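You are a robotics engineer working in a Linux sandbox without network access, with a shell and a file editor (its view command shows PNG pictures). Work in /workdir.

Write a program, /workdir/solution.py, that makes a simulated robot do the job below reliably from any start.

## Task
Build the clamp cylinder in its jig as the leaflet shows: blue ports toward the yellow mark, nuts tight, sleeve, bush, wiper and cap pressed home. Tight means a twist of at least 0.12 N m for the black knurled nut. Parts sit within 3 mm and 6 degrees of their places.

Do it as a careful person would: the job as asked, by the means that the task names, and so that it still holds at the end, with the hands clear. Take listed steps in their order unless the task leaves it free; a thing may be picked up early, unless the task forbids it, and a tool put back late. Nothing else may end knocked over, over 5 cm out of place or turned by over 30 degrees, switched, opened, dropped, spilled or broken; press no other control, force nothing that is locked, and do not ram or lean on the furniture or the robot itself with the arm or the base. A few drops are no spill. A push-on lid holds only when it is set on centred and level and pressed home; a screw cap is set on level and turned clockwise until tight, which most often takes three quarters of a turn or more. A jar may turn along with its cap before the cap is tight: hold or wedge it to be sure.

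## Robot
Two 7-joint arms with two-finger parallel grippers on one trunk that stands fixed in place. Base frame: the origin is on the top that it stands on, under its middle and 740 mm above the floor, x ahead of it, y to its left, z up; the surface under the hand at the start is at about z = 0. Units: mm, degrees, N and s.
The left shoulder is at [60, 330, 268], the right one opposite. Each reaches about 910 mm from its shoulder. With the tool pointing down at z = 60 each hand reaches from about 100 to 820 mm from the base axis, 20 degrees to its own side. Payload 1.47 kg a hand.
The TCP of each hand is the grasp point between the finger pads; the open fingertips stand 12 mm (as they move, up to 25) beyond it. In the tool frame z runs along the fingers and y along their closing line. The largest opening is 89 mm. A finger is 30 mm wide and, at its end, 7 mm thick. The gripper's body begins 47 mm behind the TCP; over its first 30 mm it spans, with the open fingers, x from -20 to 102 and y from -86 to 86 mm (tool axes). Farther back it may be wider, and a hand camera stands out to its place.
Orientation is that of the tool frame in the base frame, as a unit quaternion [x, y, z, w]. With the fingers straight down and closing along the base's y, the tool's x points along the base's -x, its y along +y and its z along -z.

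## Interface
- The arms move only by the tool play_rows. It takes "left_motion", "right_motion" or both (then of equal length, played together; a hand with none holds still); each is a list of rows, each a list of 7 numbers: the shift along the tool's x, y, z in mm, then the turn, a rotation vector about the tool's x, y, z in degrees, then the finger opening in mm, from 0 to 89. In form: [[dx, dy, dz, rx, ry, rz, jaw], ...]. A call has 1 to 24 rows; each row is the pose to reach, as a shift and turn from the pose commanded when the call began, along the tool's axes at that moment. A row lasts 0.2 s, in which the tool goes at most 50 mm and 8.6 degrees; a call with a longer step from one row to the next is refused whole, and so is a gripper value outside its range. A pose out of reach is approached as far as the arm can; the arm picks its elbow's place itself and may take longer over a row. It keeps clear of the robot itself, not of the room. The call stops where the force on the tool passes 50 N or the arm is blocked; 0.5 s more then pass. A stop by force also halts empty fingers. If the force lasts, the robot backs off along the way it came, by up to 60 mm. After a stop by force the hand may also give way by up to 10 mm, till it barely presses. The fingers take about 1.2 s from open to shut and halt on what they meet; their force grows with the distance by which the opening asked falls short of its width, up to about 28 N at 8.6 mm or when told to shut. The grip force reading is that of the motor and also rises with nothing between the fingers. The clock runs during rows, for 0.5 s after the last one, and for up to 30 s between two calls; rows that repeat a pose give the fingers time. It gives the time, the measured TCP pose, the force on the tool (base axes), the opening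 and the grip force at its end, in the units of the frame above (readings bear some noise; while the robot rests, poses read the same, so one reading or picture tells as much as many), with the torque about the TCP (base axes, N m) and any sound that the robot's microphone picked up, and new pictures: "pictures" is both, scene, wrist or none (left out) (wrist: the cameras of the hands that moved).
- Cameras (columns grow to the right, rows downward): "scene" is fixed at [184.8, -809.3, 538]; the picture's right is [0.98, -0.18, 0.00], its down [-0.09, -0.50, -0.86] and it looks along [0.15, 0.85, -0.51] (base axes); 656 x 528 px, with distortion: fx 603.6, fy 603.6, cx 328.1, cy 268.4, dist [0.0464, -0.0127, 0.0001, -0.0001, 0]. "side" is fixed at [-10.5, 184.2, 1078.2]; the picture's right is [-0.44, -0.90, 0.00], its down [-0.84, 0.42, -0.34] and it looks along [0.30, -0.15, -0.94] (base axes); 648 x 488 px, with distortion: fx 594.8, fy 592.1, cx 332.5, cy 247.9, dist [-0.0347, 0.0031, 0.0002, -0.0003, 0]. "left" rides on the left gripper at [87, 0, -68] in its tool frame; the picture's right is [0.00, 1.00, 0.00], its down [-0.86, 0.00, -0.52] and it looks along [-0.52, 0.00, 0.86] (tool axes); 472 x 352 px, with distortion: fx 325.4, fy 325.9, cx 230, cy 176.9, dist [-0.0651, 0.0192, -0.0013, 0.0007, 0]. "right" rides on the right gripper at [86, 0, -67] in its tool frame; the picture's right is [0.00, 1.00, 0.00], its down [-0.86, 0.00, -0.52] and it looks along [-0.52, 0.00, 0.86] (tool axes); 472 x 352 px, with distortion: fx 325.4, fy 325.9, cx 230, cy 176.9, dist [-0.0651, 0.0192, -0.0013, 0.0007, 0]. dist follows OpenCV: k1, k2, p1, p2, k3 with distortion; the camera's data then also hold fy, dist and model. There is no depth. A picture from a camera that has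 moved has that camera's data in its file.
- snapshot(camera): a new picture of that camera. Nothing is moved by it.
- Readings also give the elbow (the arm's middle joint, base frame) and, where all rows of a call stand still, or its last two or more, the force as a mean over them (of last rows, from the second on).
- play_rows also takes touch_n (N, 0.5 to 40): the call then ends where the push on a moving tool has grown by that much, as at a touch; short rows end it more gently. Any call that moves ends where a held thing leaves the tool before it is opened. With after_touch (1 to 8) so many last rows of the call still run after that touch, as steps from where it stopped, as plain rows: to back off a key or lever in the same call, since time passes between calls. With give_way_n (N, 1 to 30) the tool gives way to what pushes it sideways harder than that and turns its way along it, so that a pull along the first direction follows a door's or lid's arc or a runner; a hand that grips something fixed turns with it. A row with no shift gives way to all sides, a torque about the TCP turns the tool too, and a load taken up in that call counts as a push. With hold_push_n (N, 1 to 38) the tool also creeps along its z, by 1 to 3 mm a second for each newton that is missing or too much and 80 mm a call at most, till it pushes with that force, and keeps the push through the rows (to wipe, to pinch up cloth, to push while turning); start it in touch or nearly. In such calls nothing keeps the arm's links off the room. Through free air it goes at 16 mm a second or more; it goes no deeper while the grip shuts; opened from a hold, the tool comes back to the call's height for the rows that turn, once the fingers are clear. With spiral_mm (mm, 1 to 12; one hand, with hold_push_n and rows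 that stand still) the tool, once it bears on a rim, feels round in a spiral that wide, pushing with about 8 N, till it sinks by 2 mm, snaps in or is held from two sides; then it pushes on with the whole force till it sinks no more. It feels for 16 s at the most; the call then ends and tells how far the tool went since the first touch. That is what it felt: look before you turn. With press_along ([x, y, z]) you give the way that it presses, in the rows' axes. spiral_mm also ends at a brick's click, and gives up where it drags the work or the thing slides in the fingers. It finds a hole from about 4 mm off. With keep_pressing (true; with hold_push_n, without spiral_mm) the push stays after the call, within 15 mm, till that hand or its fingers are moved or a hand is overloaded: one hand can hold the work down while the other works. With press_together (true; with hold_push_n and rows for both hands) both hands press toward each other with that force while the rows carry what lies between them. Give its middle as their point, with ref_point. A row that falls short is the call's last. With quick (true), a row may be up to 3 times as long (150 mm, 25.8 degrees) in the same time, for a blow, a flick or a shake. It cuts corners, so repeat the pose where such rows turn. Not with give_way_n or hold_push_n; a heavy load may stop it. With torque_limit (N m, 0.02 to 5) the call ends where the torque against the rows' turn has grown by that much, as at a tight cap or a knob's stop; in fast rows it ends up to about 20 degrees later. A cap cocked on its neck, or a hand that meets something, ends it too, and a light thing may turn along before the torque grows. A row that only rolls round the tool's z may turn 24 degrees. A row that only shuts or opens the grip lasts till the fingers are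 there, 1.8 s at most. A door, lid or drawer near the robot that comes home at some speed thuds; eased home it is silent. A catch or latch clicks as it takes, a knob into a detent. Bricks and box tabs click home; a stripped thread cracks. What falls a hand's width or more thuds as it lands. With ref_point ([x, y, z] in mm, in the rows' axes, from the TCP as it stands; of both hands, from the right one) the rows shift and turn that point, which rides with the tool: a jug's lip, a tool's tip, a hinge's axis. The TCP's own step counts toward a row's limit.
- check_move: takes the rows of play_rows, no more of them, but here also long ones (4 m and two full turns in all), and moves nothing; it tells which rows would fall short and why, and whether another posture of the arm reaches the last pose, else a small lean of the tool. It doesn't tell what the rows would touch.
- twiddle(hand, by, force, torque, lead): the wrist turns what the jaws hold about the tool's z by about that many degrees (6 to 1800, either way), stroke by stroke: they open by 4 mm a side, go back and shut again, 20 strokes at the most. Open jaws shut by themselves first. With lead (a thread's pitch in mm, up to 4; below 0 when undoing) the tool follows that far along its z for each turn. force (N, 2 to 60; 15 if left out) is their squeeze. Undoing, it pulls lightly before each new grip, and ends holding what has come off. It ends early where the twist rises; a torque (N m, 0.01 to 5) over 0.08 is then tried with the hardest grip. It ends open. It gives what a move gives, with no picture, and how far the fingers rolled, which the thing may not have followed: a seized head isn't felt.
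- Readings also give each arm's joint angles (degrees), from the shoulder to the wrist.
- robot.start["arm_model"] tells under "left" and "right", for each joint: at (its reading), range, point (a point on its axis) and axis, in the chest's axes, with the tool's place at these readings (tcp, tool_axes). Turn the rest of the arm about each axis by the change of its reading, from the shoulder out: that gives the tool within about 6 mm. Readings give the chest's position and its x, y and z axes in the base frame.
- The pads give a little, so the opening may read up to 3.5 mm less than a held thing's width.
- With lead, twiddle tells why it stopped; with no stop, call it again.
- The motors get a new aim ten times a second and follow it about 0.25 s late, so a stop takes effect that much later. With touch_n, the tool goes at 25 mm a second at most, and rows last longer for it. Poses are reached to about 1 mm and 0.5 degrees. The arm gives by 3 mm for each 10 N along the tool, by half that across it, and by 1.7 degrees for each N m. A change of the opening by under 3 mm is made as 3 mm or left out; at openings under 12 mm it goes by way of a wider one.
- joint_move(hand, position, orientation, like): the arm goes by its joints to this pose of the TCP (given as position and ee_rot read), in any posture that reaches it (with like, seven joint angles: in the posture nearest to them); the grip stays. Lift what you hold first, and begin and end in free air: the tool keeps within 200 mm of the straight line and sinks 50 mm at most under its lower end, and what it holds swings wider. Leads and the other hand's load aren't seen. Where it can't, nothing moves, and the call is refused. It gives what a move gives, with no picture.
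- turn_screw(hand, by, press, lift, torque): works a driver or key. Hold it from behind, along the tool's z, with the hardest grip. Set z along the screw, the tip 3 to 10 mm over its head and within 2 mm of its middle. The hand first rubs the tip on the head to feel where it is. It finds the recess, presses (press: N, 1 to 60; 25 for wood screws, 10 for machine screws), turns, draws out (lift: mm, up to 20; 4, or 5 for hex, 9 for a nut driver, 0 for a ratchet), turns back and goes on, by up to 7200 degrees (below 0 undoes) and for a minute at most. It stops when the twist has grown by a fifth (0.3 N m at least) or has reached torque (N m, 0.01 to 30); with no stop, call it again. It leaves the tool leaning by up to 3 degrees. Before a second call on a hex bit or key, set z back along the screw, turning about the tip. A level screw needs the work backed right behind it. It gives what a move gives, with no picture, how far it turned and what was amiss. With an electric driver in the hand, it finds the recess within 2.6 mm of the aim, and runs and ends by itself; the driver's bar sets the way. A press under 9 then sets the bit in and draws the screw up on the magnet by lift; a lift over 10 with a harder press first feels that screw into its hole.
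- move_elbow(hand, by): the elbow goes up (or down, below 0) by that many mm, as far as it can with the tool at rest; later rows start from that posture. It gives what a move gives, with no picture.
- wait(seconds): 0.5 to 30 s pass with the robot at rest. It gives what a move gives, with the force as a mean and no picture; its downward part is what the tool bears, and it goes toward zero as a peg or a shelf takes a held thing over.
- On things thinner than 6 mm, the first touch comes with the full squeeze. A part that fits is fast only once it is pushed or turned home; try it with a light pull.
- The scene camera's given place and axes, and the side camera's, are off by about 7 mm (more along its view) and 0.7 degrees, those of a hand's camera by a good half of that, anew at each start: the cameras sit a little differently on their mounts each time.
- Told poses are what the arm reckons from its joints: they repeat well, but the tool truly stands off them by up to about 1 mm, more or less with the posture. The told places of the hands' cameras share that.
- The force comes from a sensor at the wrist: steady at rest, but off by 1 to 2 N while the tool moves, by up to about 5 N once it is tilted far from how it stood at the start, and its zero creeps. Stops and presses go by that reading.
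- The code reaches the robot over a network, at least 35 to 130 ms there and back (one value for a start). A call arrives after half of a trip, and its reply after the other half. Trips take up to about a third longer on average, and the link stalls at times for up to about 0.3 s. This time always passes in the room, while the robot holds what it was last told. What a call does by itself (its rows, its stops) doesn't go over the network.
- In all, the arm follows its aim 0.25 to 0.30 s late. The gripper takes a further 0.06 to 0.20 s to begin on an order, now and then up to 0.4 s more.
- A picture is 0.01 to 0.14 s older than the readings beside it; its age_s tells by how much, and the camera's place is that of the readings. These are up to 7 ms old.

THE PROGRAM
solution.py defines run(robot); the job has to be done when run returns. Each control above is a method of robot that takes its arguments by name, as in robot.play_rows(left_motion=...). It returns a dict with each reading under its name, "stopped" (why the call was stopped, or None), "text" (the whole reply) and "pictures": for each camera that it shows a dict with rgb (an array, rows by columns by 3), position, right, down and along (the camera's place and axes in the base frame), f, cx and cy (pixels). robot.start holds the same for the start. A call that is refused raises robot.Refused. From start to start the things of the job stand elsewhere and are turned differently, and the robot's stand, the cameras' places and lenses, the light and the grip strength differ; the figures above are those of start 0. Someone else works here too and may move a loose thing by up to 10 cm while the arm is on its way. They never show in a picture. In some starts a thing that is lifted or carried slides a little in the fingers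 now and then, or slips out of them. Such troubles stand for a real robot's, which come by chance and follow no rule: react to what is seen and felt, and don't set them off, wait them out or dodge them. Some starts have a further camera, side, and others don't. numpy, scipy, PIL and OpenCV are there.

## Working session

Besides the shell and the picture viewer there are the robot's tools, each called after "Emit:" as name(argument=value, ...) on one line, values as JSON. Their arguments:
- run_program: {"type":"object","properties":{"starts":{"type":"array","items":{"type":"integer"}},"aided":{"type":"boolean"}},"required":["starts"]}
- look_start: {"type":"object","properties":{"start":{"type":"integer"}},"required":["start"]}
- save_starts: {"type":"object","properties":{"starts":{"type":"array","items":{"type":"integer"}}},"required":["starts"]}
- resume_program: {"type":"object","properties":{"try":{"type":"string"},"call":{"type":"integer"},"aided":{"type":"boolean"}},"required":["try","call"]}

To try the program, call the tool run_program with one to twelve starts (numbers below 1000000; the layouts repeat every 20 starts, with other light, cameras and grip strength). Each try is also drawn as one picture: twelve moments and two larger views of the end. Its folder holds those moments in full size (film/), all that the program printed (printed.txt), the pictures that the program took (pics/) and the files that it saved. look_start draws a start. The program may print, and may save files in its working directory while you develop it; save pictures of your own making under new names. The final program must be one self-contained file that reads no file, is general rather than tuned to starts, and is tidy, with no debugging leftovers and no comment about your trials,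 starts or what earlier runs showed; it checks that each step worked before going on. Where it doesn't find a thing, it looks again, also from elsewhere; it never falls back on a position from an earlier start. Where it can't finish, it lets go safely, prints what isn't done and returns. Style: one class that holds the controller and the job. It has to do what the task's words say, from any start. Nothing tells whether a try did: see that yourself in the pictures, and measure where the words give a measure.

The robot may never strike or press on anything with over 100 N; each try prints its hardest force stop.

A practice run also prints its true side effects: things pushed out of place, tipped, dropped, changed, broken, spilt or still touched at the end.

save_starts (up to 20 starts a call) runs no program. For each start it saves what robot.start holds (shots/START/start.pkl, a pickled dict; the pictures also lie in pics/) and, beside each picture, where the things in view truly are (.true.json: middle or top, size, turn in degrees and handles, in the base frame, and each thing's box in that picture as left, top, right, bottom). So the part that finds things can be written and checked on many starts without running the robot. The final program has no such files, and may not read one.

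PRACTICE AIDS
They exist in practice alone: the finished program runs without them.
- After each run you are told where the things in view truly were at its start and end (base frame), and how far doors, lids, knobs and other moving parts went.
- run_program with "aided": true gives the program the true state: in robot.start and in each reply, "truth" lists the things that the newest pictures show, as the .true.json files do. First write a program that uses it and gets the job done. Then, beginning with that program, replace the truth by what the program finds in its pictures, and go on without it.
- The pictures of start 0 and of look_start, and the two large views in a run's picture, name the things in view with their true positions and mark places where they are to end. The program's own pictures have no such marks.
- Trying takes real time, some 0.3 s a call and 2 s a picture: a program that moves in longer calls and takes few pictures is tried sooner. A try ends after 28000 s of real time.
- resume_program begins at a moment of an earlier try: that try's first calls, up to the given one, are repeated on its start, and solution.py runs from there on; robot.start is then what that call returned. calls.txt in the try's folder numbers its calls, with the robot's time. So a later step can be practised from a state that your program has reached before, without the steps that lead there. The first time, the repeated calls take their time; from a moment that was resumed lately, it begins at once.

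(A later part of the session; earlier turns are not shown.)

Emit:
run_program(starts=[104,105,106,107,108,110,111,112,114,119], aided=true)

```text
start 104: the program ran to its end; ended at 1845 s after 986 calls; force stops 0; side effects: none; picture: runs/064_start104/film.png
truly, at the start (base frame, mm): end cover middle [551.0, -102.0, 59.0], turned 100.0 degrees; piston rod middle [352.0, 404.0, 64.0], turned -87.0 degrees; black gasket middle [297.0, 263.0, 28.0], turned -111.0 degrees; black gasket middle [268.0, 185.0, 28.0], turned -111.0 degrees; blue piston seal middle [213.0, 295.0, 29.0], turned -111.0 degrees; white guide ring middle [184.0, 216.0, 29.0], turned -111.0 degrees; dark piston plate middle [382.0, 232.0, 29.0], turned -111.0 degrees; cylinder barrel middle [532.0, 13.0, 28.0], turned 85.0 degrees; rod cover middle [438.0, -333.0, 14.0], turned 111.0 degrees; brass cushion sleeve middle [298.0, -72.0, 7.0], turned -70.0 degrees; bronze rod bush middle [460.0, -217.0, 12.0], turned -97.0 degrees; green wiper ring middle [271.0, -268.0, 30.0], turned -74.0 degrees; red thread cap middle [304.0, -217.0, 9.0], turned 25.0 degrees; black knurled nut middle [132.0, -174.0, 10.0], turned -166.0 degrees; black knurled nut middle [473.0, 38.0, 7.0], turned 14.0 degrees; black knurled nut middle [261.0, -173.0, 26.0], turned 6.0 degrees
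truly, at the end (base frame, mm): end cover middle [400.0, 0.0, 69.0], turned -90.0 degrees; piston rod middle [399.0, 0.0, 91.0], turned -106.0 degrees; black gasket middle [399.0, -1.0, 92.0], turned -99.0 degrees; black gasket middle [400.0, 0.0, 32.0], turned -98.0 degrees; blue piston seal middle [400.0, 0.0, 47.0], turned 122.0 degrees; white guide ring middle [400.0, -1.0, 53.0], turned 156.0 degrees; dark piston plate middle [400.0, 0.0, 59.0], turned -102.0 degrees; cylinder barrel middle [400.0, 0.0, 62.0], turned 119.0 degrees; rod cover middle [399.0, 0.0, 98.0], turned -90.0 degrees; brass cushion sleeve middle [399.0, 0.0, 70.0], turned -85.0 degrees; bronze rod bush middle [399.0, 0.0, 111.0], turned -65.0 degrees; green wiper ring middle [399.0, 0.0, 127.0], turned -82.0 degrees; red thread cap middle [400.0, 0.0, 151.0], turned -33.0 degrees; black knurled nut middle [378.0, -22.0, 122.0], turned -143.0 degrees; black knurled nut middle [422.0, -22.0, 122.0], turned -54.0 degrees; black knurled nut middle [422.0, 22.0, 122.0], turned 29.0 degrees
The cylinder is built.
DONE t 1844.9

start 105: the program ran to its end; ended at 1908 s after 1072 calls; force stops 0; side effects: none; picture: runs/064_start105/film.png
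truly, at the start (base frame, mm): end cover middle [526.0, 271.0, 59.0], turned -13.0 degrees; piston rod middle [359.0, 232.0, 64.0], turned -166.0 degrees; black gasket middle [302.0, 472.0, 28.0], turned -105.0 degrees; black gasket middle [279.0, 391.0, 28.0], turned -105.0 degrees; blue piston seal middle [215.0, 496.0, 29.0], turned -105.0 degrees; white guide ring middle [192.0, 415.0, 29.0], turned -105.0 degrees; dark piston plate middle [388.0, 448.0, 29.0], turned -105.0 degrees; cylinder barrel middle [546.0, 29.0, 28.0], turned 17.0 degrees; rod cover middle [545.0, 120.0, 14.0], turned 3.0 degrees; brass cushion sleeve middle [229.0, -185.0, 7.0], turned -179.0 degrees; bronze rod bush middle [434.0, 225.0, 12.0], turned 30.0 degrees; green wiper ring middle [412.0, -209.0, 30.0], turned -116.0 degrees; red thread cap middle [342.0, -331.0, 9.0], turned -52.0 degrees; black knurled nut middle [211.0, 90.0, 8.0], turned 91.0 degrees; black knurled nut middle [304.0, -190.0, 8.0], turned 128.0 degrees; black knurled nut middle [409.0, 107.0, 18.0], turned -37.0 degrees
truly, at the end (base frame, mm): end cover middle [400.0, 100.0, 69.0], turned -90.0 degrees; piston rod middle [400.0, 101.0, 91.0], turned -160.0 degrees; black gasket middle [400.0, 100.0, 92.0], turned -91.0 degrees; black gasket middle [400.0, 100.0, 32.0], turned -90.0 degrees; dark piston plate middle [401.0, 100.0, 59.0], turned -111.0 degrees; cylinder barrel middle [400.0, 100.0, 62.0], turned 47.0 degrees; rod cover middle [400.0, 101.0, 98.0], turned -91.0 degrees; brass cushion sleeve middle [400.0, 101.0, 70.0], turned 173.0 degrees; bronze rod bush middle [400.0, 101.0, 111.0], turned -2.0 degrees; green wiper ring middle [400.0, 101.0, 127.0], turned -175.0 degrees; red thread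 cap middle [400.0, 100.0, 151.0], turned -7.0 degrees; black knurled nut middle [378.0, 78.0, 122.0], turned -107.0 degrees; black knurled nut middle [378.0, 122.0, 122.0], turned -155.0 degrees; black knurled nut middle [422.0, 78.0, 122.0], turned -112.0 degrees; black knurled nut middle [422.0, 122.0, 122.0], turned 30.0 degrees; grey parts board middle [286.0, 433.0, 13.0], turned -105.0 degrees
The cylinder is built.
DONE t 1907.6

start 106: the program ran to its end; ended at 1972 s after 1096 calls; force stops 0; side effects: none; picture: runs/064_start106/film.png
truly, at the start (base frame, mm): end cover middle [164.0, 218.0, 59.0], turned -68.0 degrees; piston rod middle [492.0, 441.0, 64.0], turned -39.0 degrees; black gasket middle [310.0, 648.0, 28.0], turned -77.0 degrees; black gasket middle [330.0, 566.0, 28.0], turned -77.0 degrees; blue piston seal middle [223.0, 627.0, 29.0], turned -77.0 degrees; white guide ring middle [242.0, 545.0, 29.0], turned -77.0 degrees; dark piston plate middle [398.0, 668.0, 29.0], turned -77.0 degrees; cylinder barrel middle [370.0, 145.0, 28.0], turned -52.0 degrees; rod cover middle [240.0, -170.0, 14.0], turned -18.0 degrees; brass cushion sleeve middle [520.0, 112.0, 7.0], turned -42.0 degrees; bronze rod bush middle [110.0, -84.0, 12.0], turned -2.0 degrees; green wiper ring middle [394.0, -55.0, 30.0], turned -92.0 degrees; red thread cap middle [495.0, -51.0, 9.0], turned 148.0 degrees; black knurled nut middle [320.0, -8.0, 26.0], turned 172.0 degrees; black knurled nut middle [528.0, 192.0, 8.0], turned -131.0 degrees; black knurled nut middle [213.0, 126.0, 8.0], turned -107.0 degrees
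truly, at the end (base frame, mm): end cover middle [350.0, 250.0, 69.0], turned -90.0 degrees; piston rod middle [350.0, 250.0, 91.0], turned -56.0 degrees; black gasket middle [350.0, 250.0, 92.0], turned -93.0 degrees; black gasket middle [350.0, 250.0, 32.0], turned -97.0 degrees; blue piston seal middle [350.0, 250.0, 47.0], turned -109.0 degrees; white guide ring middle [350.0, 251.0, 53.0], turned -116.0 degrees; dark piston plate middle [351.0, 250.0, 59.0], turned -103.0 degrees; cylinder barrel middle [350.0, 250.0, 62.0], turned -22.0 degrees; rod cover middle [350.0, 250.0, 98.0], turned -90.0 degrees; brass cushion sleeve middle [350.0, 250.0, 70.0], turned -13.0 degrees; bronze rod bush middle [350.0, 250.0, 111.0], turned 35.0 degrees; green wiper ring middle [211.0, 2.0, 4.0], turned -79.0 degrees; red thread cap middle [495.0, -51.0, 9.0], turned 148.0 degrees; black knurled nut middle [328.0, 228.0, 122.0], turned -98.0 degrees; black knurled nut middle [372.0, 272.0, 122.0], turned 12.0 degrees; black knurled nut middle [372.0, 228.0, 122.0], turned -90.0 degrees
Stopped: the wiper could not be put in. Not done: wiper, cap.
DONE t 1971.8

start 107: the program ran to its end; ended at 1526 s after 861 calls; force stops 0; side effects: none; picture: runs/064_start107/film.png
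truly, at the start (base frame, mm): end cover middle [433.0, 387.0, 59.0], turned 167.0 degrees; piston rod middle [492.0, 255.0, 64.0], turned 81.0 degrees; black gasket middle [381.0, 577.0, 28.0], turned -85.0 degrees; black gasket middle [388.0, 493.0, 28.0], turned -85.0 degrees; blue piston seal middle [291.0, 570.0, 29.0], turned -85.0 degrees; white guide ring middle [298.0, 486.0, 29.0], turned -85.0 degrees; dark piston plate middle [471.0, 584.0, 29.0], turned -85.0 degrees; cylinder barrel middle [537.0, 158.0, 28.0], turned -106.0 degrees; rod cover middle [462.0, 1.0, 14.0], turned 128.0 degrees; brass cushion sleeve middle [345.0, 323.0, 7.0], turned 46.0 degrees; bronze rod bush middle [196.0, 265.0, 12.0], turned 120.0 degrees; green wiper ring middle [295.0, -105.0, 30.0], turned -92.0 degrees; red thread cap middle [555.0, 26.0, 9.0], turned 9.0 degrees; black knurled nut middle [449.0, 142.0, 18.0], turned -36.0 degrees; black knurled nut middle [208.0, 75.0, 8.0], turned -38.0 degrees; black knurled nut middle [256.0, 109.0, 8.0], turned 134.0 degrees
truly, at the end (base frame, mm): end cover middle [400.0, 200.0, 69.0], turned -90.0 degrees; piston rod middle [400.0, 200.0, 91.0], turned 90.0 degrees; black gasket middle [400.0, 199.0, 92.0], turned -83.0 degrees; black gasket middle [400.0, 200.0, 32.0], turned -83.0 degrees; blue piston seal middle [400.0, 200.0, 47.0], turned -103.0 degrees; white guide ring middle [400.0, 200.0, 53.0], turned -111.0 degrees; dark piston plate middle [400.0, 200.0, 59.0], turned -111.0 degrees; cylinder barrel middle [400.0, 200.0, 62.0], turned -93.0 degrees; rod cover middle [400.0, 200.0, 98.0], turned -91.0 degrees; brass cushion sleeve middle [400.0, 200.0, 70.0], turned 47.0 degrees; bronze rod bush middle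 [400.0, 200.0, 111.0], turned 139.0 degrees; green wiper ring middle [400.0, 200.0, 127.0], turned 14.0 degrees; red thread cap middle [400.0, 200.0, 150.0], turned 17.0 degrees; black knurled nut middle [378.0, 222.0, 122.0], turned 56.0 degrees; black knurled nut middle [378.0, 178.0, 122.0], turned -97.0 degrees; black knurled nut middle [422.0, 178.0, 122.0], turned -90.0 degrees
The cylinder is built.
DONE t 1525.7

start 108: the program ran to its end; ended at 1874 s after 1010 calls; force stops 0; side effects: none; picture: runs/064_start108/film.png
truly, at the start (base frame, mm): end cover middle [471.0, 239.0, 59.0], turned 144.0 degrees; piston rod middle [220.0, 259.0, 64.0], turned 169.0 degrees; black gasket middle [249.0, 527.0, 28.0], turned -88.0 degrees; black gasket middle [252.0, 443.0, 28.0], turned -88.0 degrees; blue piston seal middle [159.0, 524.0, 29.0], turned -88.0 degrees; white guide ring middle [162.0, 440.0, 29.0], turned -88.0 degrees; dark piston plate middle [339.0, 530.0, 29.0], turned -88.0 degrees; cylinder barrel middle [202.0, 152.0, 28.0], turned -57.0 degrees; rod cover middle [478.0, -105.0, 14.0], turned 85.0 degrees; brass cushion sleeve middle [528.0, -174.0, 7.0], turned 50.0 degrees; bronze rod bush middle [435.0, 28.0, 12.0], turned 33.0 degrees; green wiper ring middle [280.0, -143.0, 30.0], turned -100.0 degrees; red thread cap middle [383.0, -72.0, 9.0], turned -172.0 degrees; black knurled nut middle [357.0, 152.0, 17.0], turned -165.0 degrees; black knurled nut middle [286.0, -29.0, 26.0], turned -80.0 degrees; black knurled nut middle [345.0, 45.0, 8.0], turned -33.0 degrees
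truly, at the end (base frame, mm): end cover middle [350.0, 150.0, 69.0], turned -91.0 degrees; piston rod middle [350.0, 150.0, 91.0], turned 136.0 degrees; black gasket middle [350.0, 150.0, 92.0], turned -89.0 degrees; black gasket middle [350.0, 150.0, 32.0], turned 78.0 degrees; blue piston seal middle [350.0, 150.0, 47.0], turned -150.0 degrees; white guide ring middle [351.0, 150.0, 53.0], turned -90.0 degrees; dark piston plate middle [351.0, 150.0, 59.0], turned -111.0 degrees; cylinder barrel middle [350.0, 150.0, 62.0], turned 48.0 degrees; rod cover middle [350.0, 150.0, 98.0], turned -91.0 degrees; bronze rod bush middle [350.0, 150.0, 111.0], turned 45.0 degrees; green wiper ring middle [350.0, 150.0, 127.0], turned 108.0 degrees; red thread cap middle [350.0, 150.0, 150.0], turned -156.0 degrees; black knurled nut middle [372.0, 172.0, 122.0], turned -132.0 degrees; black knurled nut middle [328.0, 172.0, 122.0], turned 55.0 degrees; black knurled nut middle [372.0, 128.0, 122.0], turned -66.0 degrees; black knurled nut middle [328.0, 128.0, 122.0], turned -99.0 degrees
The cylinder is built.
DONE t 1873.7

start 110: the program ran to its end; ended at 1976 s after 1117 calls; force stops 0; side effects: none; picture: runs/064_start110/film.png
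truly, at the start (base frame, mm): end cover middle [452.0, 128.0, 59.0], turned 139.0 degrees; piston rod middle [331.0, 156.0, 64.0], turned -71.0 degrees; black gasket middle [462.0, 361.0, 28.0], turned -88.0 degrees; black gasket middle [465.0, 277.0, 28.0], turned -88.0 degrees; blue piston seal middle [372.0, 358.0, 29.0], turned -88.0 degrees; white guide ring middle [375.0, 274.0, 29.0], turned -88.0 degrees; dark piston plate middle [552.0, 364.0, 29.0], turned -88.0 degrees; cylinder barrel middle [275.0, 46.0, 28.0], turned -5.0 degrees; rod cover middle [542.0, -100.0, 14.0], turned 158.0 degrees; brass cushion sleeve middle [536.0, 8.0, 7.0], turned -136.0 degrees; bronze rod bush middle [301.0, -88.0, 12.0], turned -131.0 degrees; green wiper ring middle [491.0, -300.0, 30.0], turned -96.0 degrees; red thread cap middle [227.0, -317.0, 9.0], turned -56.0 degrees; black knurled nut middle [228.0, -24.0, 8.0], turned -36.0 degrees; black knurled nut middle [447.0, -150.0, 8.0], turned 141.0 degrees; black knurled nut middle [405.0, -247.0, 26.0], turned 114.0 degrees
truly, at the end (base frame, mm): end cover middle [400.0, 0.0, 69.0], turned -90.0 degrees; piston rod middle [400.0, 0.0, 91.0], turned -136.0 degrees; black gasket middle [400.0, 0.0, 92.0], turned -90.0 degrees; black gasket middle [400.0, 0.0, 32.0], turned -89.0 degrees; blue piston seal middle [399.0, 0.0, 47.0], turned -93.0 degrees; white guide ring middle [399.0, 0.0, 53.0], turned -76.0 degrees; cylinder barrel middle [400.0, 0.0, 62.0], turned -65.0 degrees; rod cover middle [400.0, 0.0, 98.0], turned -91.0 degrees; brass cushion sleeve middle [400.0, 0.0, 70.0], turned -167.0 degrees; bronze rod bush middle [400.0, 0.0, 111.0], turned -163.0 degrees; green wiper ring middle [400.0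, 0.0, 127.0], turned -172.0 degrees; red thread cap middle [400.0, 0.0, 150.0], turned -30.0 degrees; black knurled nut middle [422.0, 22.0, 122.0], turned 1.0 degrees; black knurled nut middle [422.0, -22.0, 122.0], turned -97.0 degrees; black knurled nut middle [378.0, 22.0, 122.0], turned 13.0 degrees; black knurled nut middle [378.0, -22.0, 122.0], turned -163.0 degrees
The cylinder is built.
DONE t 1975.5

start 111: the program ran to its end; ended at 1667 s after 911 calls; force stops 0; side effects: none; picture: runs/064_start111/film.png
truly, at the start (base frame, mm): end cover middle [312.0, 41.0, 59.0], turned -168.0 degrees; piston rod middle [471.0, 11.0, 64.0], turned 69.0 degrees; black gasket middle [345.0, 285.0, 28.0], turned -64.0 degrees; black gasket middle [381.0, 209.0, 28.0], turned -64.0 degrees; blue piston seal middle [264.0, 246.0, 29.0], turned -64.0 degrees; white guide ring middle [300.0, 170.0, 29.0], turned -64.0 degrees; dark piston plate middle [426.0, 324.0, 29.0], turned -64.0 degrees; cylinder barrel middle [209.0, -45.0, 28.0], turned -125.0 degrees; rod cover middle [331.0, -195.0, 14.0], turned 16.0 degrees; brass cushion sleeve middle [547.0, -19.0, 7.0], turned 137.0 degrees; bronze rod bush middle [570.0, -272.0, 12.0], turned -31.0 degrees; green wiper ring middle [362.0, -394.0, 30.0], turned -89.0 degrees; red thread cap middle [236.0, -279.0, 9.0], turned -54.0 degrees; black knurled nut middle [500.0, -382.0, 8.0], turned -25.0 degrees; black knurled nut middle [528.0, -433.0, 8.0], turned 30.0 degrees; black knurled nut middle [424.0, -343.0, 8.0], turned 14.0 degrees
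truly, at the end (base frame, mm): end cover middle [400.0, -100.0, 69.0], turned -90.0 degrees; piston rod middle [400.0, -101.0, 91.0], turned 14.0 degrees; black gasket middle [400.0, -100.0, 92.0], turned 172.0 degrees; black gasket middle [400.0, -100.0, 32.0], turned -99.0 degrees; blue piston seal middle [400.0, -100.0, 47.0], turned -73.0 degrees; white guide ring middle [400.0, -100.0, 53.0], turned -111.0 degrees; dark piston plate middle [400.0, -101.0, 59.0], turned -172.0 degrees; cylinder barrel middle [400.0, -100.0, 62.0], turned -141.0 degrees; rod cover middle [400.0, -100.0, 98.0], turned -91.0 degrees; brass cushion sleeve middle [400.0, -101.0, 70.0], turned 85.0 degrees; bronze rod bush middle [400.0, -100.0, 111.0], turned -10.0 degrees; green wiper ring middle [400.0, -100.0, 127.0], turned -103.0 degrees; red thread cap middle [400.0, -101.0, 150.0], turned -39.0 degrees; black knurled nut middle [422.0, -122.0, 122.0], turned -65.0 degrees; black knurled nut middle [378.0, -122.0, 122.0], turned -82.0 degrees; black knurled nut middle [378.0, -78.0, 122.0], turned 57.0 degrees
The cylinder is built.
DONE t 1667.4

start 112: the program ran to its end; ended at 2310 s after 1232 calls; force stops 0; side effects: none; picture: runs/064_start112/film.png
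truly, at the start (base frame, mm): end cover middle [253.0, -153.0, 59.0], turned 19.0 degrees; piston rod middle [349.0, -71.0, 64.0], turned -113.0 degrees; black gasket middle [246.0, 173.0, 28.0], turned -67.0 degrees; black gasket middle [279.0, 95.0, 28.0], turned -67.0 degrees; blue piston seal middle [163.0, 138.0, 29.0], turned -67.0 degrees; white guide ring middle [196.0, 60.0, 29.0], turned -67.0 degrees; dark piston plate middle [329.0, 208.0, 29.0], turned -67.0 degrees; cylinder barrel middle [200.0, -408.0, 28.0], turned 99.0 degrees; rod cover middle [462.0, -374.0, 14.0], turned -114.0 degrees; brass cushion sleeve middle [232.0, -572.0, 7.0], turned 68.0 degrees; bronze rod bush middle [243.0, -227.0, 12.0], turned -144.0 degrees; green wiper ring middle [370.0, -490.0, 30.0], turned -90.0 degrees; red thread cap middle [394.0, -199.0, 19.0], turned 79.0 degrees; black knurled nut middle [480.0, -202.0, 8.0], turned 125.0 degrees; black knurled nut middle [284.0, -622.0, 8.0], turned 126.0 degrees; black knurled nut middle [379.0, -396.0, 26.0], turned 175.0 degrees
truly, at the end (base frame, mm): end cover middle [400.0, -200.0, 69.0], turned -90.0 degrees; piston rod middle [401.0, -200.0, 91.0], turned -162.0 degrees; black gasket middle [401.0, -200.0, 92.0], turned -82.0 degrees; black gasket middle [400.0, -200.0, 32.0], turned -100.0 degrees; blue piston seal middle [401.0, -200.0, 47.0], turned -162.0 degrees; white guide ring middle [401.0, -200.0, 53.0], turned -113.0 degrees; dark piston plate middle [401.0, -200.0, 59.0], turned -108.0 degrees; cylinder barrel middle [400.0, -200.0, 62.0], turned 123.0 degrees; rod cover middle [401.0, -200.0, 98.0], turned -90.0 degrees; brass cushion sleeve middle [401.0, -200.0, 70.0], turned 131.0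 degrees; bronze rod bush middle [401.0, -200.0, 111.0], turned 170.0 degrees; green wiper ring middle [346.0, -32.0, 4.0], turned 150.0 degrees; red thread cap middle [455.0, -34.0, 9.0], turned 109.0 degrees; black knurled nut middle [422.0, -178.0, 122.0], turned 3.0 degrees; black knurled nut middle [378.0, -222.0, 122.0], turned -61.0 degrees; black knurled nut middle [378.0, -178.0, 122.0], turned -154.0 degrees
Stopped: the wiper could not be put in. Not done: wiper, cap.
DONE t 2310.3

start 114: the program ran to its end; ended at 1916 s after 1041 calls; force stops 0; side effects: none; picture: runs/064_start114/film.png
truly, at the start (base frame, mm): end cover middle [209.0, 313.0, 59.0], turned -72.0 degrees; piston rod middle [435.0, 102.0, 64.0], turned -143.0 degrees; black gasket middle [295.0, 541.0, 28.0], turned -64.0 degrees; black gasket middle [331.0, 465.0, 28.0], turned -64.0 degrees; blue piston seal middle [214.0, 502.0, 29.0], turned -64.0 degrees; white guide ring middle [250.0, 426.0, 29.0], turned -64.0 degrees; dark piston plate middle [376.0, 580.0, 29.0], turned -64.0 degrees; cylinder barrel middle [157.0, 75.0, 28.0], turned -31.0 degrees; rod cover middle [403.0, -47.0, 14.0], turned -40.0 degrees; brass cushion sleeve middle [133.0, -59.0, 7.0], turned 104.0 degrees; bronze rod bush middle [157.0, 198.0, 12.0], turned -68.0 degrees; green wiper ring middle [265.0, -129.0, 30.0], turned -89.0 degrees; red thread cap middle [226.0, -110.0, 27.0], turned -167.0 degrees; black knurled nut middle [199.0, 248.0, 8.0], turned -11.0 degrees; black knurled nut middle [323.0, -112.0, 8.0], turned -70.0 degrees; black knurled nut middle [287.0, 144.0, 18.0], turned -138.0 degrees
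truly, at the end (base frame, mm): end cover middle [300.0, 150.0, 69.0], turned -91.0 degrees; piston rod middle [300.0, 150.0, 91.0], turned -99.0 degrees; black gasket middle [300.0, 150.0, 92.0], turned -98.0 degrees; black gasket middle [300.0, 150.0, 32.0], turned -99.0 degrees; blue piston seal middle [300.0, 150.0, 47.0], turned -106.0 degrees; white guide ring middle [300.0, 150.0, 53.0], turned -94.0 degrees; dark piston plate middle [300.0, 150.0, 59.0], turned -104.0 degrees; cylinder barrel middle [300.0, 150.0, 62.0], turned -16.0 degrees; rod cover middle [300.0, 150.0, 98.0], turned -91.0 degrees; brass cushion sleeve middle [300.0, 150.0, 70.0], turned 137.0 degrees; bronze rod bush middle [300.0, 150.0, 111.0], turned -18.0 degrees; green wiper ring middle [300.0, 150.0, 127.0], turned -76.0 degrees; red thread cap middle [300.0, 150.0, 150.0], turned -90.0 degrees; black knurled nut middle [278.0, 128.0, 122.0], turned -160.0 degrees; black knurled nut middle [322.0, 128.0, 122.0], turned -112.0 degrees; black knurled nut middle [278.0, 172.0, 122.0], turned 55.0 degrees
The cylinder is built.
DONE t 1915.5

start 119: the program ran to its end; ended at 1925 s after 1019 calls; force stops 0; side effects: none; picture: runs/064_start119/film.png
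truly, at the start (base frame, mm): end cover middle [497.0, 321.0, 59.0], turned -67.0 degrees; piston rod middle [575.0, 609.0, 64.0], turned 109.0 degrees; black gasket middle [278.0, 583.0, 28.0], turned -80.0 degrees; black gasket middle [293.0, 500.0, 28.0], turned -80.0 degrees; blue piston seal middle [189.0, 567.0, 29.0], turned -80.0 degrees; white guide ring middle [204.0, 485.0, 29.0], turned -80.0 degrees; dark piston plate middle [367.0, 599.0, 29.0], turned -80.0 degrees; cylinder barrel middle [546.0, 178.0, 28.0], turned -153.0 degrees; rod cover middle [511.0, -9.0, 14.0], turned 114.0 degrees; brass cushion sleeve middle [386.0, 333.0, 7.0], turned 144.0 degrees; bronze rod bush middle [445.0, -128.0, 12.0], turned 62.0 degrees; green wiper ring middle [339.0, -62.0, 30.0], turned -88.0 degrees; red thread cap middle [354.0, 203.0, 18.0], turned -139.0 degrees; black knurled nut middle [398.0, -98.0, 7.0], turned 44.0 degrees; black knurled nut middle [437.0, 91.0, 8.0], turned 130.0 degrees; black knurled nut middle [508.0, -156.0, 8.0], turned 108.0 degrees
truly, at the end (base frame, mm): end cover middle [400.0, 200.0, 69.0], turned -90.0 degrees; piston rod middle [400.0, 200.0, 91.0], turned 77.0 degrees; black gasket middle [401.0, 200.0, 92.0], turned -98.0 degrees; black gasket middle [400.0, 201.0, 32.0], turned -95.0 degrees; blue piston seal middle [400.0, 200.0, 47.0], turned -111.0 degrees; white guide ring middle [400.0, 200.0, 53.0], turned -16.0 degrees; dark piston plate middle [401.0, 200.0, 59.0], turned -106.0 degrees; cylinder barrel middle [400.0, 200.0, 62.0], turned -140.0 degrees; rod cover middle [400.0, 200.0, 98.0], turned -91.0 degrees; brass cushion sleeve middle [400.0, 200.0, 70.0], turned 139.0 degrees; bronze rod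 bush middle [400.0, 200.0, 111.0], turned 81.0 degrees; green wiper ring middle [400.0, 200.0, 127.0], turned 138.0 degrees; red thread cap middle [400.0, 200.0, 150.0], turned -145.0 degrees; black knurled nut middle [422.0, 222.0, 122.0], turned -137.0 degrees; black knurled nut middle [378.0, 178.0, 122.0], turned -98.0 degrees; black knurled nut middle [378.0, 222.0, 122.0], turned -123.0 degrees
The cylinder is built.
DONE t 1924.5
```

```bash
cd /workdir; cat tmp/t52c.txt; for s in 104 105 106 107 108 110 111 112 114 119; do echo "== $s"; awk '/^CP wiper/{p=1} /^CP cap/{p=0} p' runs/064_start$s/log.txt | grep -E "pick\(|pick ->|put_aside\(|press_home|HEARD|LOST|insert|sits ->|drag\(|search\(" | sed 's/^ *//' | cut -c1-150 | awk '{printf "%s | ", substr($0,1,60)} END{print ""}' | cut -c1-1500; done
```

```text
== 104
pick(wiper@[ 270.6 -268.3   30.7] z[-0.0, 0.0, -1.0], grasp( | pick -> True cpu0.2 | put_aside() t1556 | pick(wiper@[ 394.8 -190.1   11.5] z[-0.87, 0.5, 0.0], grasp( | pick -> True cpu0.1 | insert(wiper) t1587 | insert -> wiper@[399.9  -0.2 127. ] z[0.0, 0.0, 1.0] cpu0.2 | sits -> True cpu0.2 | press_home(wiper, False) t1605 | press_home -> False cpu0.4 | drag(wiper@[399.5  -0.8 128.8] z[-0.0, -0.0, -1.0]) t1684 | pick(wiper@[399.5  -0.8 128.8] z[-0.0, -0.0, -1.0], grasp(ri | pick -> True cpu0.1 | put_aside() t1700 | pick(wiper@[ 400.6 -179.6   11.5] z[-0.87, -0.5, 0.0], grasp | search([ 400.6 -179.6   11.5], fn, [view0,view1,view2,view3] | pick -> False cpu2.2 | pick(wiper@[ 416.4 -172.4    3.5] z[0.0, 0.0, 1.0], grasp(le | pick -> True cpu1.0 | insert(wiper) t1750 | insert -> wiper@[399.9  -0.2 127. ] z[0.0, 0.0, 1.0] cpu0.1 | sits -> True cpu0.1 | press_home(wiper, False) t1769 | HEARD 1783.5 snap | press_home -> True cpu0.1 | 
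== 105
pick(wiper@[ 412.3 -209.7   30.5] z[-0.0, -0.0, -1.0], grasp | pick -> True cpu0.3 | put_aside() t1606 | pick(wiper@[ 260.1 -104.8   11.5] z[0.0, -1.0, 0.0], grasp(l | pick -> True cpu0.2 | insert(wiper) t1642 | insert -> wiper@[400.7  99.4 127. ] z[0.0, 0.0, 1.0] cpu0.1 | sits -> True cpu0.1 | press_home(wiper, False) t1661 | press_home -> False cpu0.4 | drag(wiper@[400.1 101.1 128.4] z[-0.0, 0.0, -1.0]) t1736 | pick(wiper@[400.1 101.1 128.4] z[-0.0, 0.0, -1.0], grasp(lef | pick -> True cpu0.1 | put_aside() t1749 | pick(wiper@[225.1  75.2  11.5] z[-0.5, 0.86, 0.0], grasp(rig | search([225.1  75.2  11.5], fn, [view0,view1,view2,view3]) t | pick -> False cpu2.6 | pick(wiper@[233.3  59.8   3.3] z[-0.0, 0.0, 1.0], grasp(righ | pick -> False cpu1.2 | pick(wiper@[233.2  60.5   3.6] z[0.16, 0.17, 0.97], grasp(ri | pick -> False cpu0.5 | pick(wiper@[233.4  60.8   4.8] z[0.0, 0.0, 1.0], grasp(right | pick -> True cpu1.2 | insert(wiper) t1811 | insert -> wiper@[400.7  99.4 127. ] z[0.0, 0.0, 1.0] cpu0.1 | sits -> True cpu0.1 | press_home(wiper, False) t1832 | HEARD 1846.1 snap | press_home -> True cpu0.1 | 
== 106
pick(wiper@[393.8 -55.6  30.6] z[-0.0, 0.0, -1.0], grasp(rig | pick -> True cpu0.3 | put_aside() t1484 | pick(wiper@[ 345.4 -225.5   11.5] z[-0.87, 0.5, 0.0], grasp( | pick -> True cpu0.2 | insert(wiper) t1520 | insert -> wiper@[350.3 249.5 127. ] z[0.0, 0.0, 1.0] cpu0.2 | sits -> True cpu0.2 | press_home(wiper, False) t1544 | press_home -> False cpu0.5 | drag(wiper@[351.6 250.3 127.1] z[-0.0, 0.0, -1.0]) t1619 | drag(wiper@[351.8 250.2 127.6] z[-0.0, 0.0, -1.0]) t1622 | pick(wiper@[351.8 250.2 127.6] z[-0.0, 0.0, -1.0], grasp(lef | pick -> True cpu0.1 | put_aside() t1639 | pick(wiper@[210.    0.1   4. ] z[-0.0, 0.0, -1.0], grasp(rig | pick -> True cpu0.2 | put_aside()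 t1680 | pick(wiper@[210.7  -0.4   4. ] z[0.0, 0.0, -1.0], grasp(righ | pick -> True cpu0.1 | put_aside() t1714 | pick(wiper@[210.2  -0.1   4. ] z[-0.0, 0.0, -1.0], grasp(rig | pick -> True cpu0.2 | put_aside() t1748 | pick(wiper@[210.3  -0.7   4. ] z[-0.0, 0.0, -1.0], grasp(rig | pick -> True cpu0.1 | put_aside() t1781 | pick(wiper@[210.   -0.8   4. ] z[-0.0, 0.0, -1.0], grasp(rig | pick -> True cpu0.1 | put_aside() t1815 | pick(wiper@[210.2   0.1   4. ] z[0.0, -0.0, -1.0], grasp(rig | pick -> True cpu0.1 | put_aside() t1850 | pick(wiper@[210.4  -0.3   4. ] z[-0.0, -0.0, -1.0], grasp(ri | pick -> True cpu0.1 | put_aside() t1886 | pick(wiper@[210.1   0.1   4. ] z[0.0, -0.0, -1.0], grasp(rig | pick -> True cpu0.1 | put_aside() t1920 | pick(wiper@[210.8  -0.    4. ] z[0.0, 0.0, -1.0], grasp(righ | pick -> True cpu
== 107
pick(wiper@[ 294.8 -104.8   29.8] z[-0.0, -0.0, -1.0], grasp | pick -> True cpu0.3 | put_aside() t1377 | pick(wiper@[ 420.8 -105.2   11.5] z[-0.86, 0.5, 0.0], grasp( | search([ 420.8 -105.2   11.5], fn, [view0,view1,view2,view3] | pick -> False cpu2.3 | pick(wiper@[413.  -83.7   4.4] z[-0.0, 0.0, 1.0], grasp(left | pick -> True cpu1.0 | insert(wiper) t1432 | insert -> wiper@[400.5 200.1 127. ] z[0.0, 0.0, 1.0] cpu0.1 | sits -> True cpu0.1 | press_home(wiper, False) t1452 | HEARD 1466.5 snap | press_home -> True cpu0.1 | 
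== 108
pick(wiper@[ 279.6 -144.2   30.2] z[-0.0, 0.0, -1.0], grasp( | pick -> True cpu0.2 | put_aside() t1714 | pick(wiper@[ 399.9 -169.6   11.5] z[-0.87, 0.5, 0.0], grasp( | search([ 399.9 -169.6   11.5], fn, [view0,view1,view2,view3] | pick -> False cpu2.1 | pick(wiper@[ 384.3 -160.     4.1] z[-0.0, 0.0, 1.0], grasp(r | pick -> True cpu1.0 | insert(wiper) t1774 | insert -> wiper@[350.4 149.5 127. ] z[0.0, 0.0, 1.0] cpu0.1 | sits -> True cpu0.1 | press_home(wiper, False) t1794 | HEARD 1810.1 snap | press_home -> True cpu0.1 | 
== 110
pick(wiper@[ 491.3 -299.7   30.6] z[-0.0, 0.0, -1.0], grasp( | pick -> True cpu0.2 | put_aside() t1554 | pick(wiper@[ 320.1 -179.7   11.5] z[-0.86, 0.5, 0.0], grasp( | pick -> True cpu0.2 | insert(wiper) t1590 | insert -> wiper@[399.7  -0.4 127. ] z[0.0, 0.0, 1.0] cpu0.2 | sits -> True cpu0.1 | press_home(wiper, False) t1615 | press_home -> False cpu0.4 | drag(wiper@[399.5   0.4 129.2] z[-0.0, -0.0, -1.0]) t1698 | pick(wiper@[399.5   0.4 129.2] z[-0.0, -0.0, -1.0], grasp(ri | pick -> True cpu0.2 | put_aside() t1718 | pick(wiper@[230.4 -50.7  11.5] z[-0.0, -1.0, 0.0], grasp(rig | pick -> False cpu0.3 | pick(wiper@[227.3 -42.   11.1] z[-0.2, -0.2, 0.96], grasp(ri | pick -> False cpu0.1 | pick(wiper@[229.  -36.7  10.8] z[-0.17, -0.18, 0.97], grasp( | pick -> False cpu0.2 | pick(wiper@[230.1 -35.7  10.1] z[-0.16, -0.17, 0.97], grasp( | pick -> False cpu0.1 | pick(wiper@[229.8 -39.4   9.8] z[-0.12, -0.14, 0.98], grasp( | pick -> True cpu0.2 | insert(wiper) t1824 | insert -> wiper@[399.7  -0.4 127. ] z[0.0, 0.0, 1.0] cpu0.2 | sits -> True cpu0.1 | press_home(wiper, False) t1892 | HEARD 1908.3 snap | press_home -> True cpu0.1 | 
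== 111
pick(wiper@[ 362.1 -394.9   30.6] z[-0.0, -0.0, -1.0], grasp | pick -> True cpu0.2 | put_aside() t1514 | pick(wiper@[225.3 -75.4  11.5] z[-0.0, -1.0, 0.0], grasp(lef | search([225.3 -75.4  11.5], fn, [view0,view1,view2,view3]) t | pick -> False cpu2.4 | pick(wiper@[236.3 -89.1   4. ] z[-0.0, 0.0, 1.0], grasp(left | pick -> True cpu1.0 | insert(wiper) t1566 | insert -> wiper@[ 399.9 -100.8  127. ] z[0.0, 0.0, 1.0] cpu0 | sits -> True cpu0.1 | press_home(wiper, False) t1586 | HEARD 1600.9 snap | press_home -> True cpu0.1 | 
== 112
pick(wiper@[ 369.7 -490.6   30. ] z[-0.0, -0.0, -1.0], grasp | pick -> True cpu0.2 | put_aside() t1793 | pick(wiper@[310.2 -44.5  11.5] z[-1.0, -0.0, 0.0], grasp(rig | pick -> True cpu0.1 | insert(wiper) t1826 | insert -> wiper@[ 400.5 -200.1  127. ] z[0.0, 0.0, 1.0] cpu0 | sits -> True cpu0.2 | press_home(wiper, False) t1850 | press_home -> False cpu0.4 | drag(wiper@[ 401.4 -200.6  127.2] z[-0.0, -0.0, -1.0]) t1928 | drag(wiper@[ 400.9 -200.5  127.5] z[-0.0, -0.0, -1.0]) t1931 | drag(wiper@[ 401.3 -200.6  127.7] z[-0.0, -0.0, -1.0]) t1934 | pick(wiper@[ 401.3 -200.6  127.7] z[-0.0, -0.0, -1.0], grasp | pick -> True cpu0.1 | put_aside() t1959 | pick(wiper@[350.4 -29.7   4. ] z[0.0, -0.0, -1.0], grasp(lef | pick -> True cpu0.2 | put_aside() t2007 | pick(wiper@[344.9 -30.7   4. ] z[-0.0, -0.0, -1.0], grasp(le | pick -> True cpu0.2 | put_aside() t2048 | pick(wiper@[344.9 -30.9   4. ] z[-0.0, 0.0, -1.0], grasp(lef | pick -> True cpu0.2 | put_aside() t2090 | pick(wiper@[345.3 -30.6   4. ] z[-0.0, -0.0, -1.0], grasp(le | pick -> True cpu0.1 | put_aside() t2131 | pick(wiper@[345.2 -30.5   4. ] z[-0.0, 0.0, -1.0], grasp(lef | pick -> True cpu0.2 | put_aside() t2172 | pick(wiper@[345.3 -30.3   4. ] z[-0.0, 0.0, -1.0], grasp(lef | pick -> True cpu0.2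 | put_aside() t2213 | pick(wiper@[344.9 -30.5   4. ] z[0.0, -0.0, -1.0], grasp(lef | pick -> True cpu0.1 | put_aside() t2255 | pick(wiper@[344.8 -30.2   4. ] z[0.0, -0.0, -1.0], grasp(lef | pick -> True cpu0.1 | put_aside() t2294 | 
== 114
pick(wiper@[ 265.4 -129.2   30.3] z[-0.0, 0.0, -1.0], grasp( | pick -> True cpu0.2 | put_aside() t1749 | pick(wiper@[ 390.1 -130.3   11.5] z[0.0, -1.0, 0.0], grasp(l | search([ 390.1 -130.3   11.5], fn, [view0,view1,view2,view3] | pick -> False cpu2.1 | pick(wiper@[ 402.9 -149.4    4.6] z[0.0, 0.0, 1.0], grasp(ri | pick -> True cpu1.2 | insert(wiper) t1813 | insert -> wiper@[300.6 149.9 127. ] z[0.0, 0.0, 1.0] cpu0.1 | sits -> True cpu0.1 | press_home(wiper, False) t1835 | HEARD 1850.7 snap | press_home -> True cpu0.1 | 
== 119
pick(wiper@[338.7 -62.7  29.7] z[0.0, 0.0, -1.0], grasp(righ | pick -> True cpu0.3 | put_aside() t1719 | LOST 1728.2 play_rows stopped in row 2 (right hand): the hel | search([459.5 -50.2  38.9], fn, [view0,view1,view2,view3]) t | pick(wiper@[441.6 -35.7   4.3] z[-0.0, 0.0, 1.0], grasp(left | pick -> True cpu1.0 | insert(wiper) t1759 | insert -> wiper@[400.  199.6 127. ] z[0.0, 0.0, 1.0] cpu0.1 | sits -> True cpu0.1 | press_home(wiper, False) t1777 | HEARD 1792.5 snap | press_home -> True cpu0.1 | 
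```

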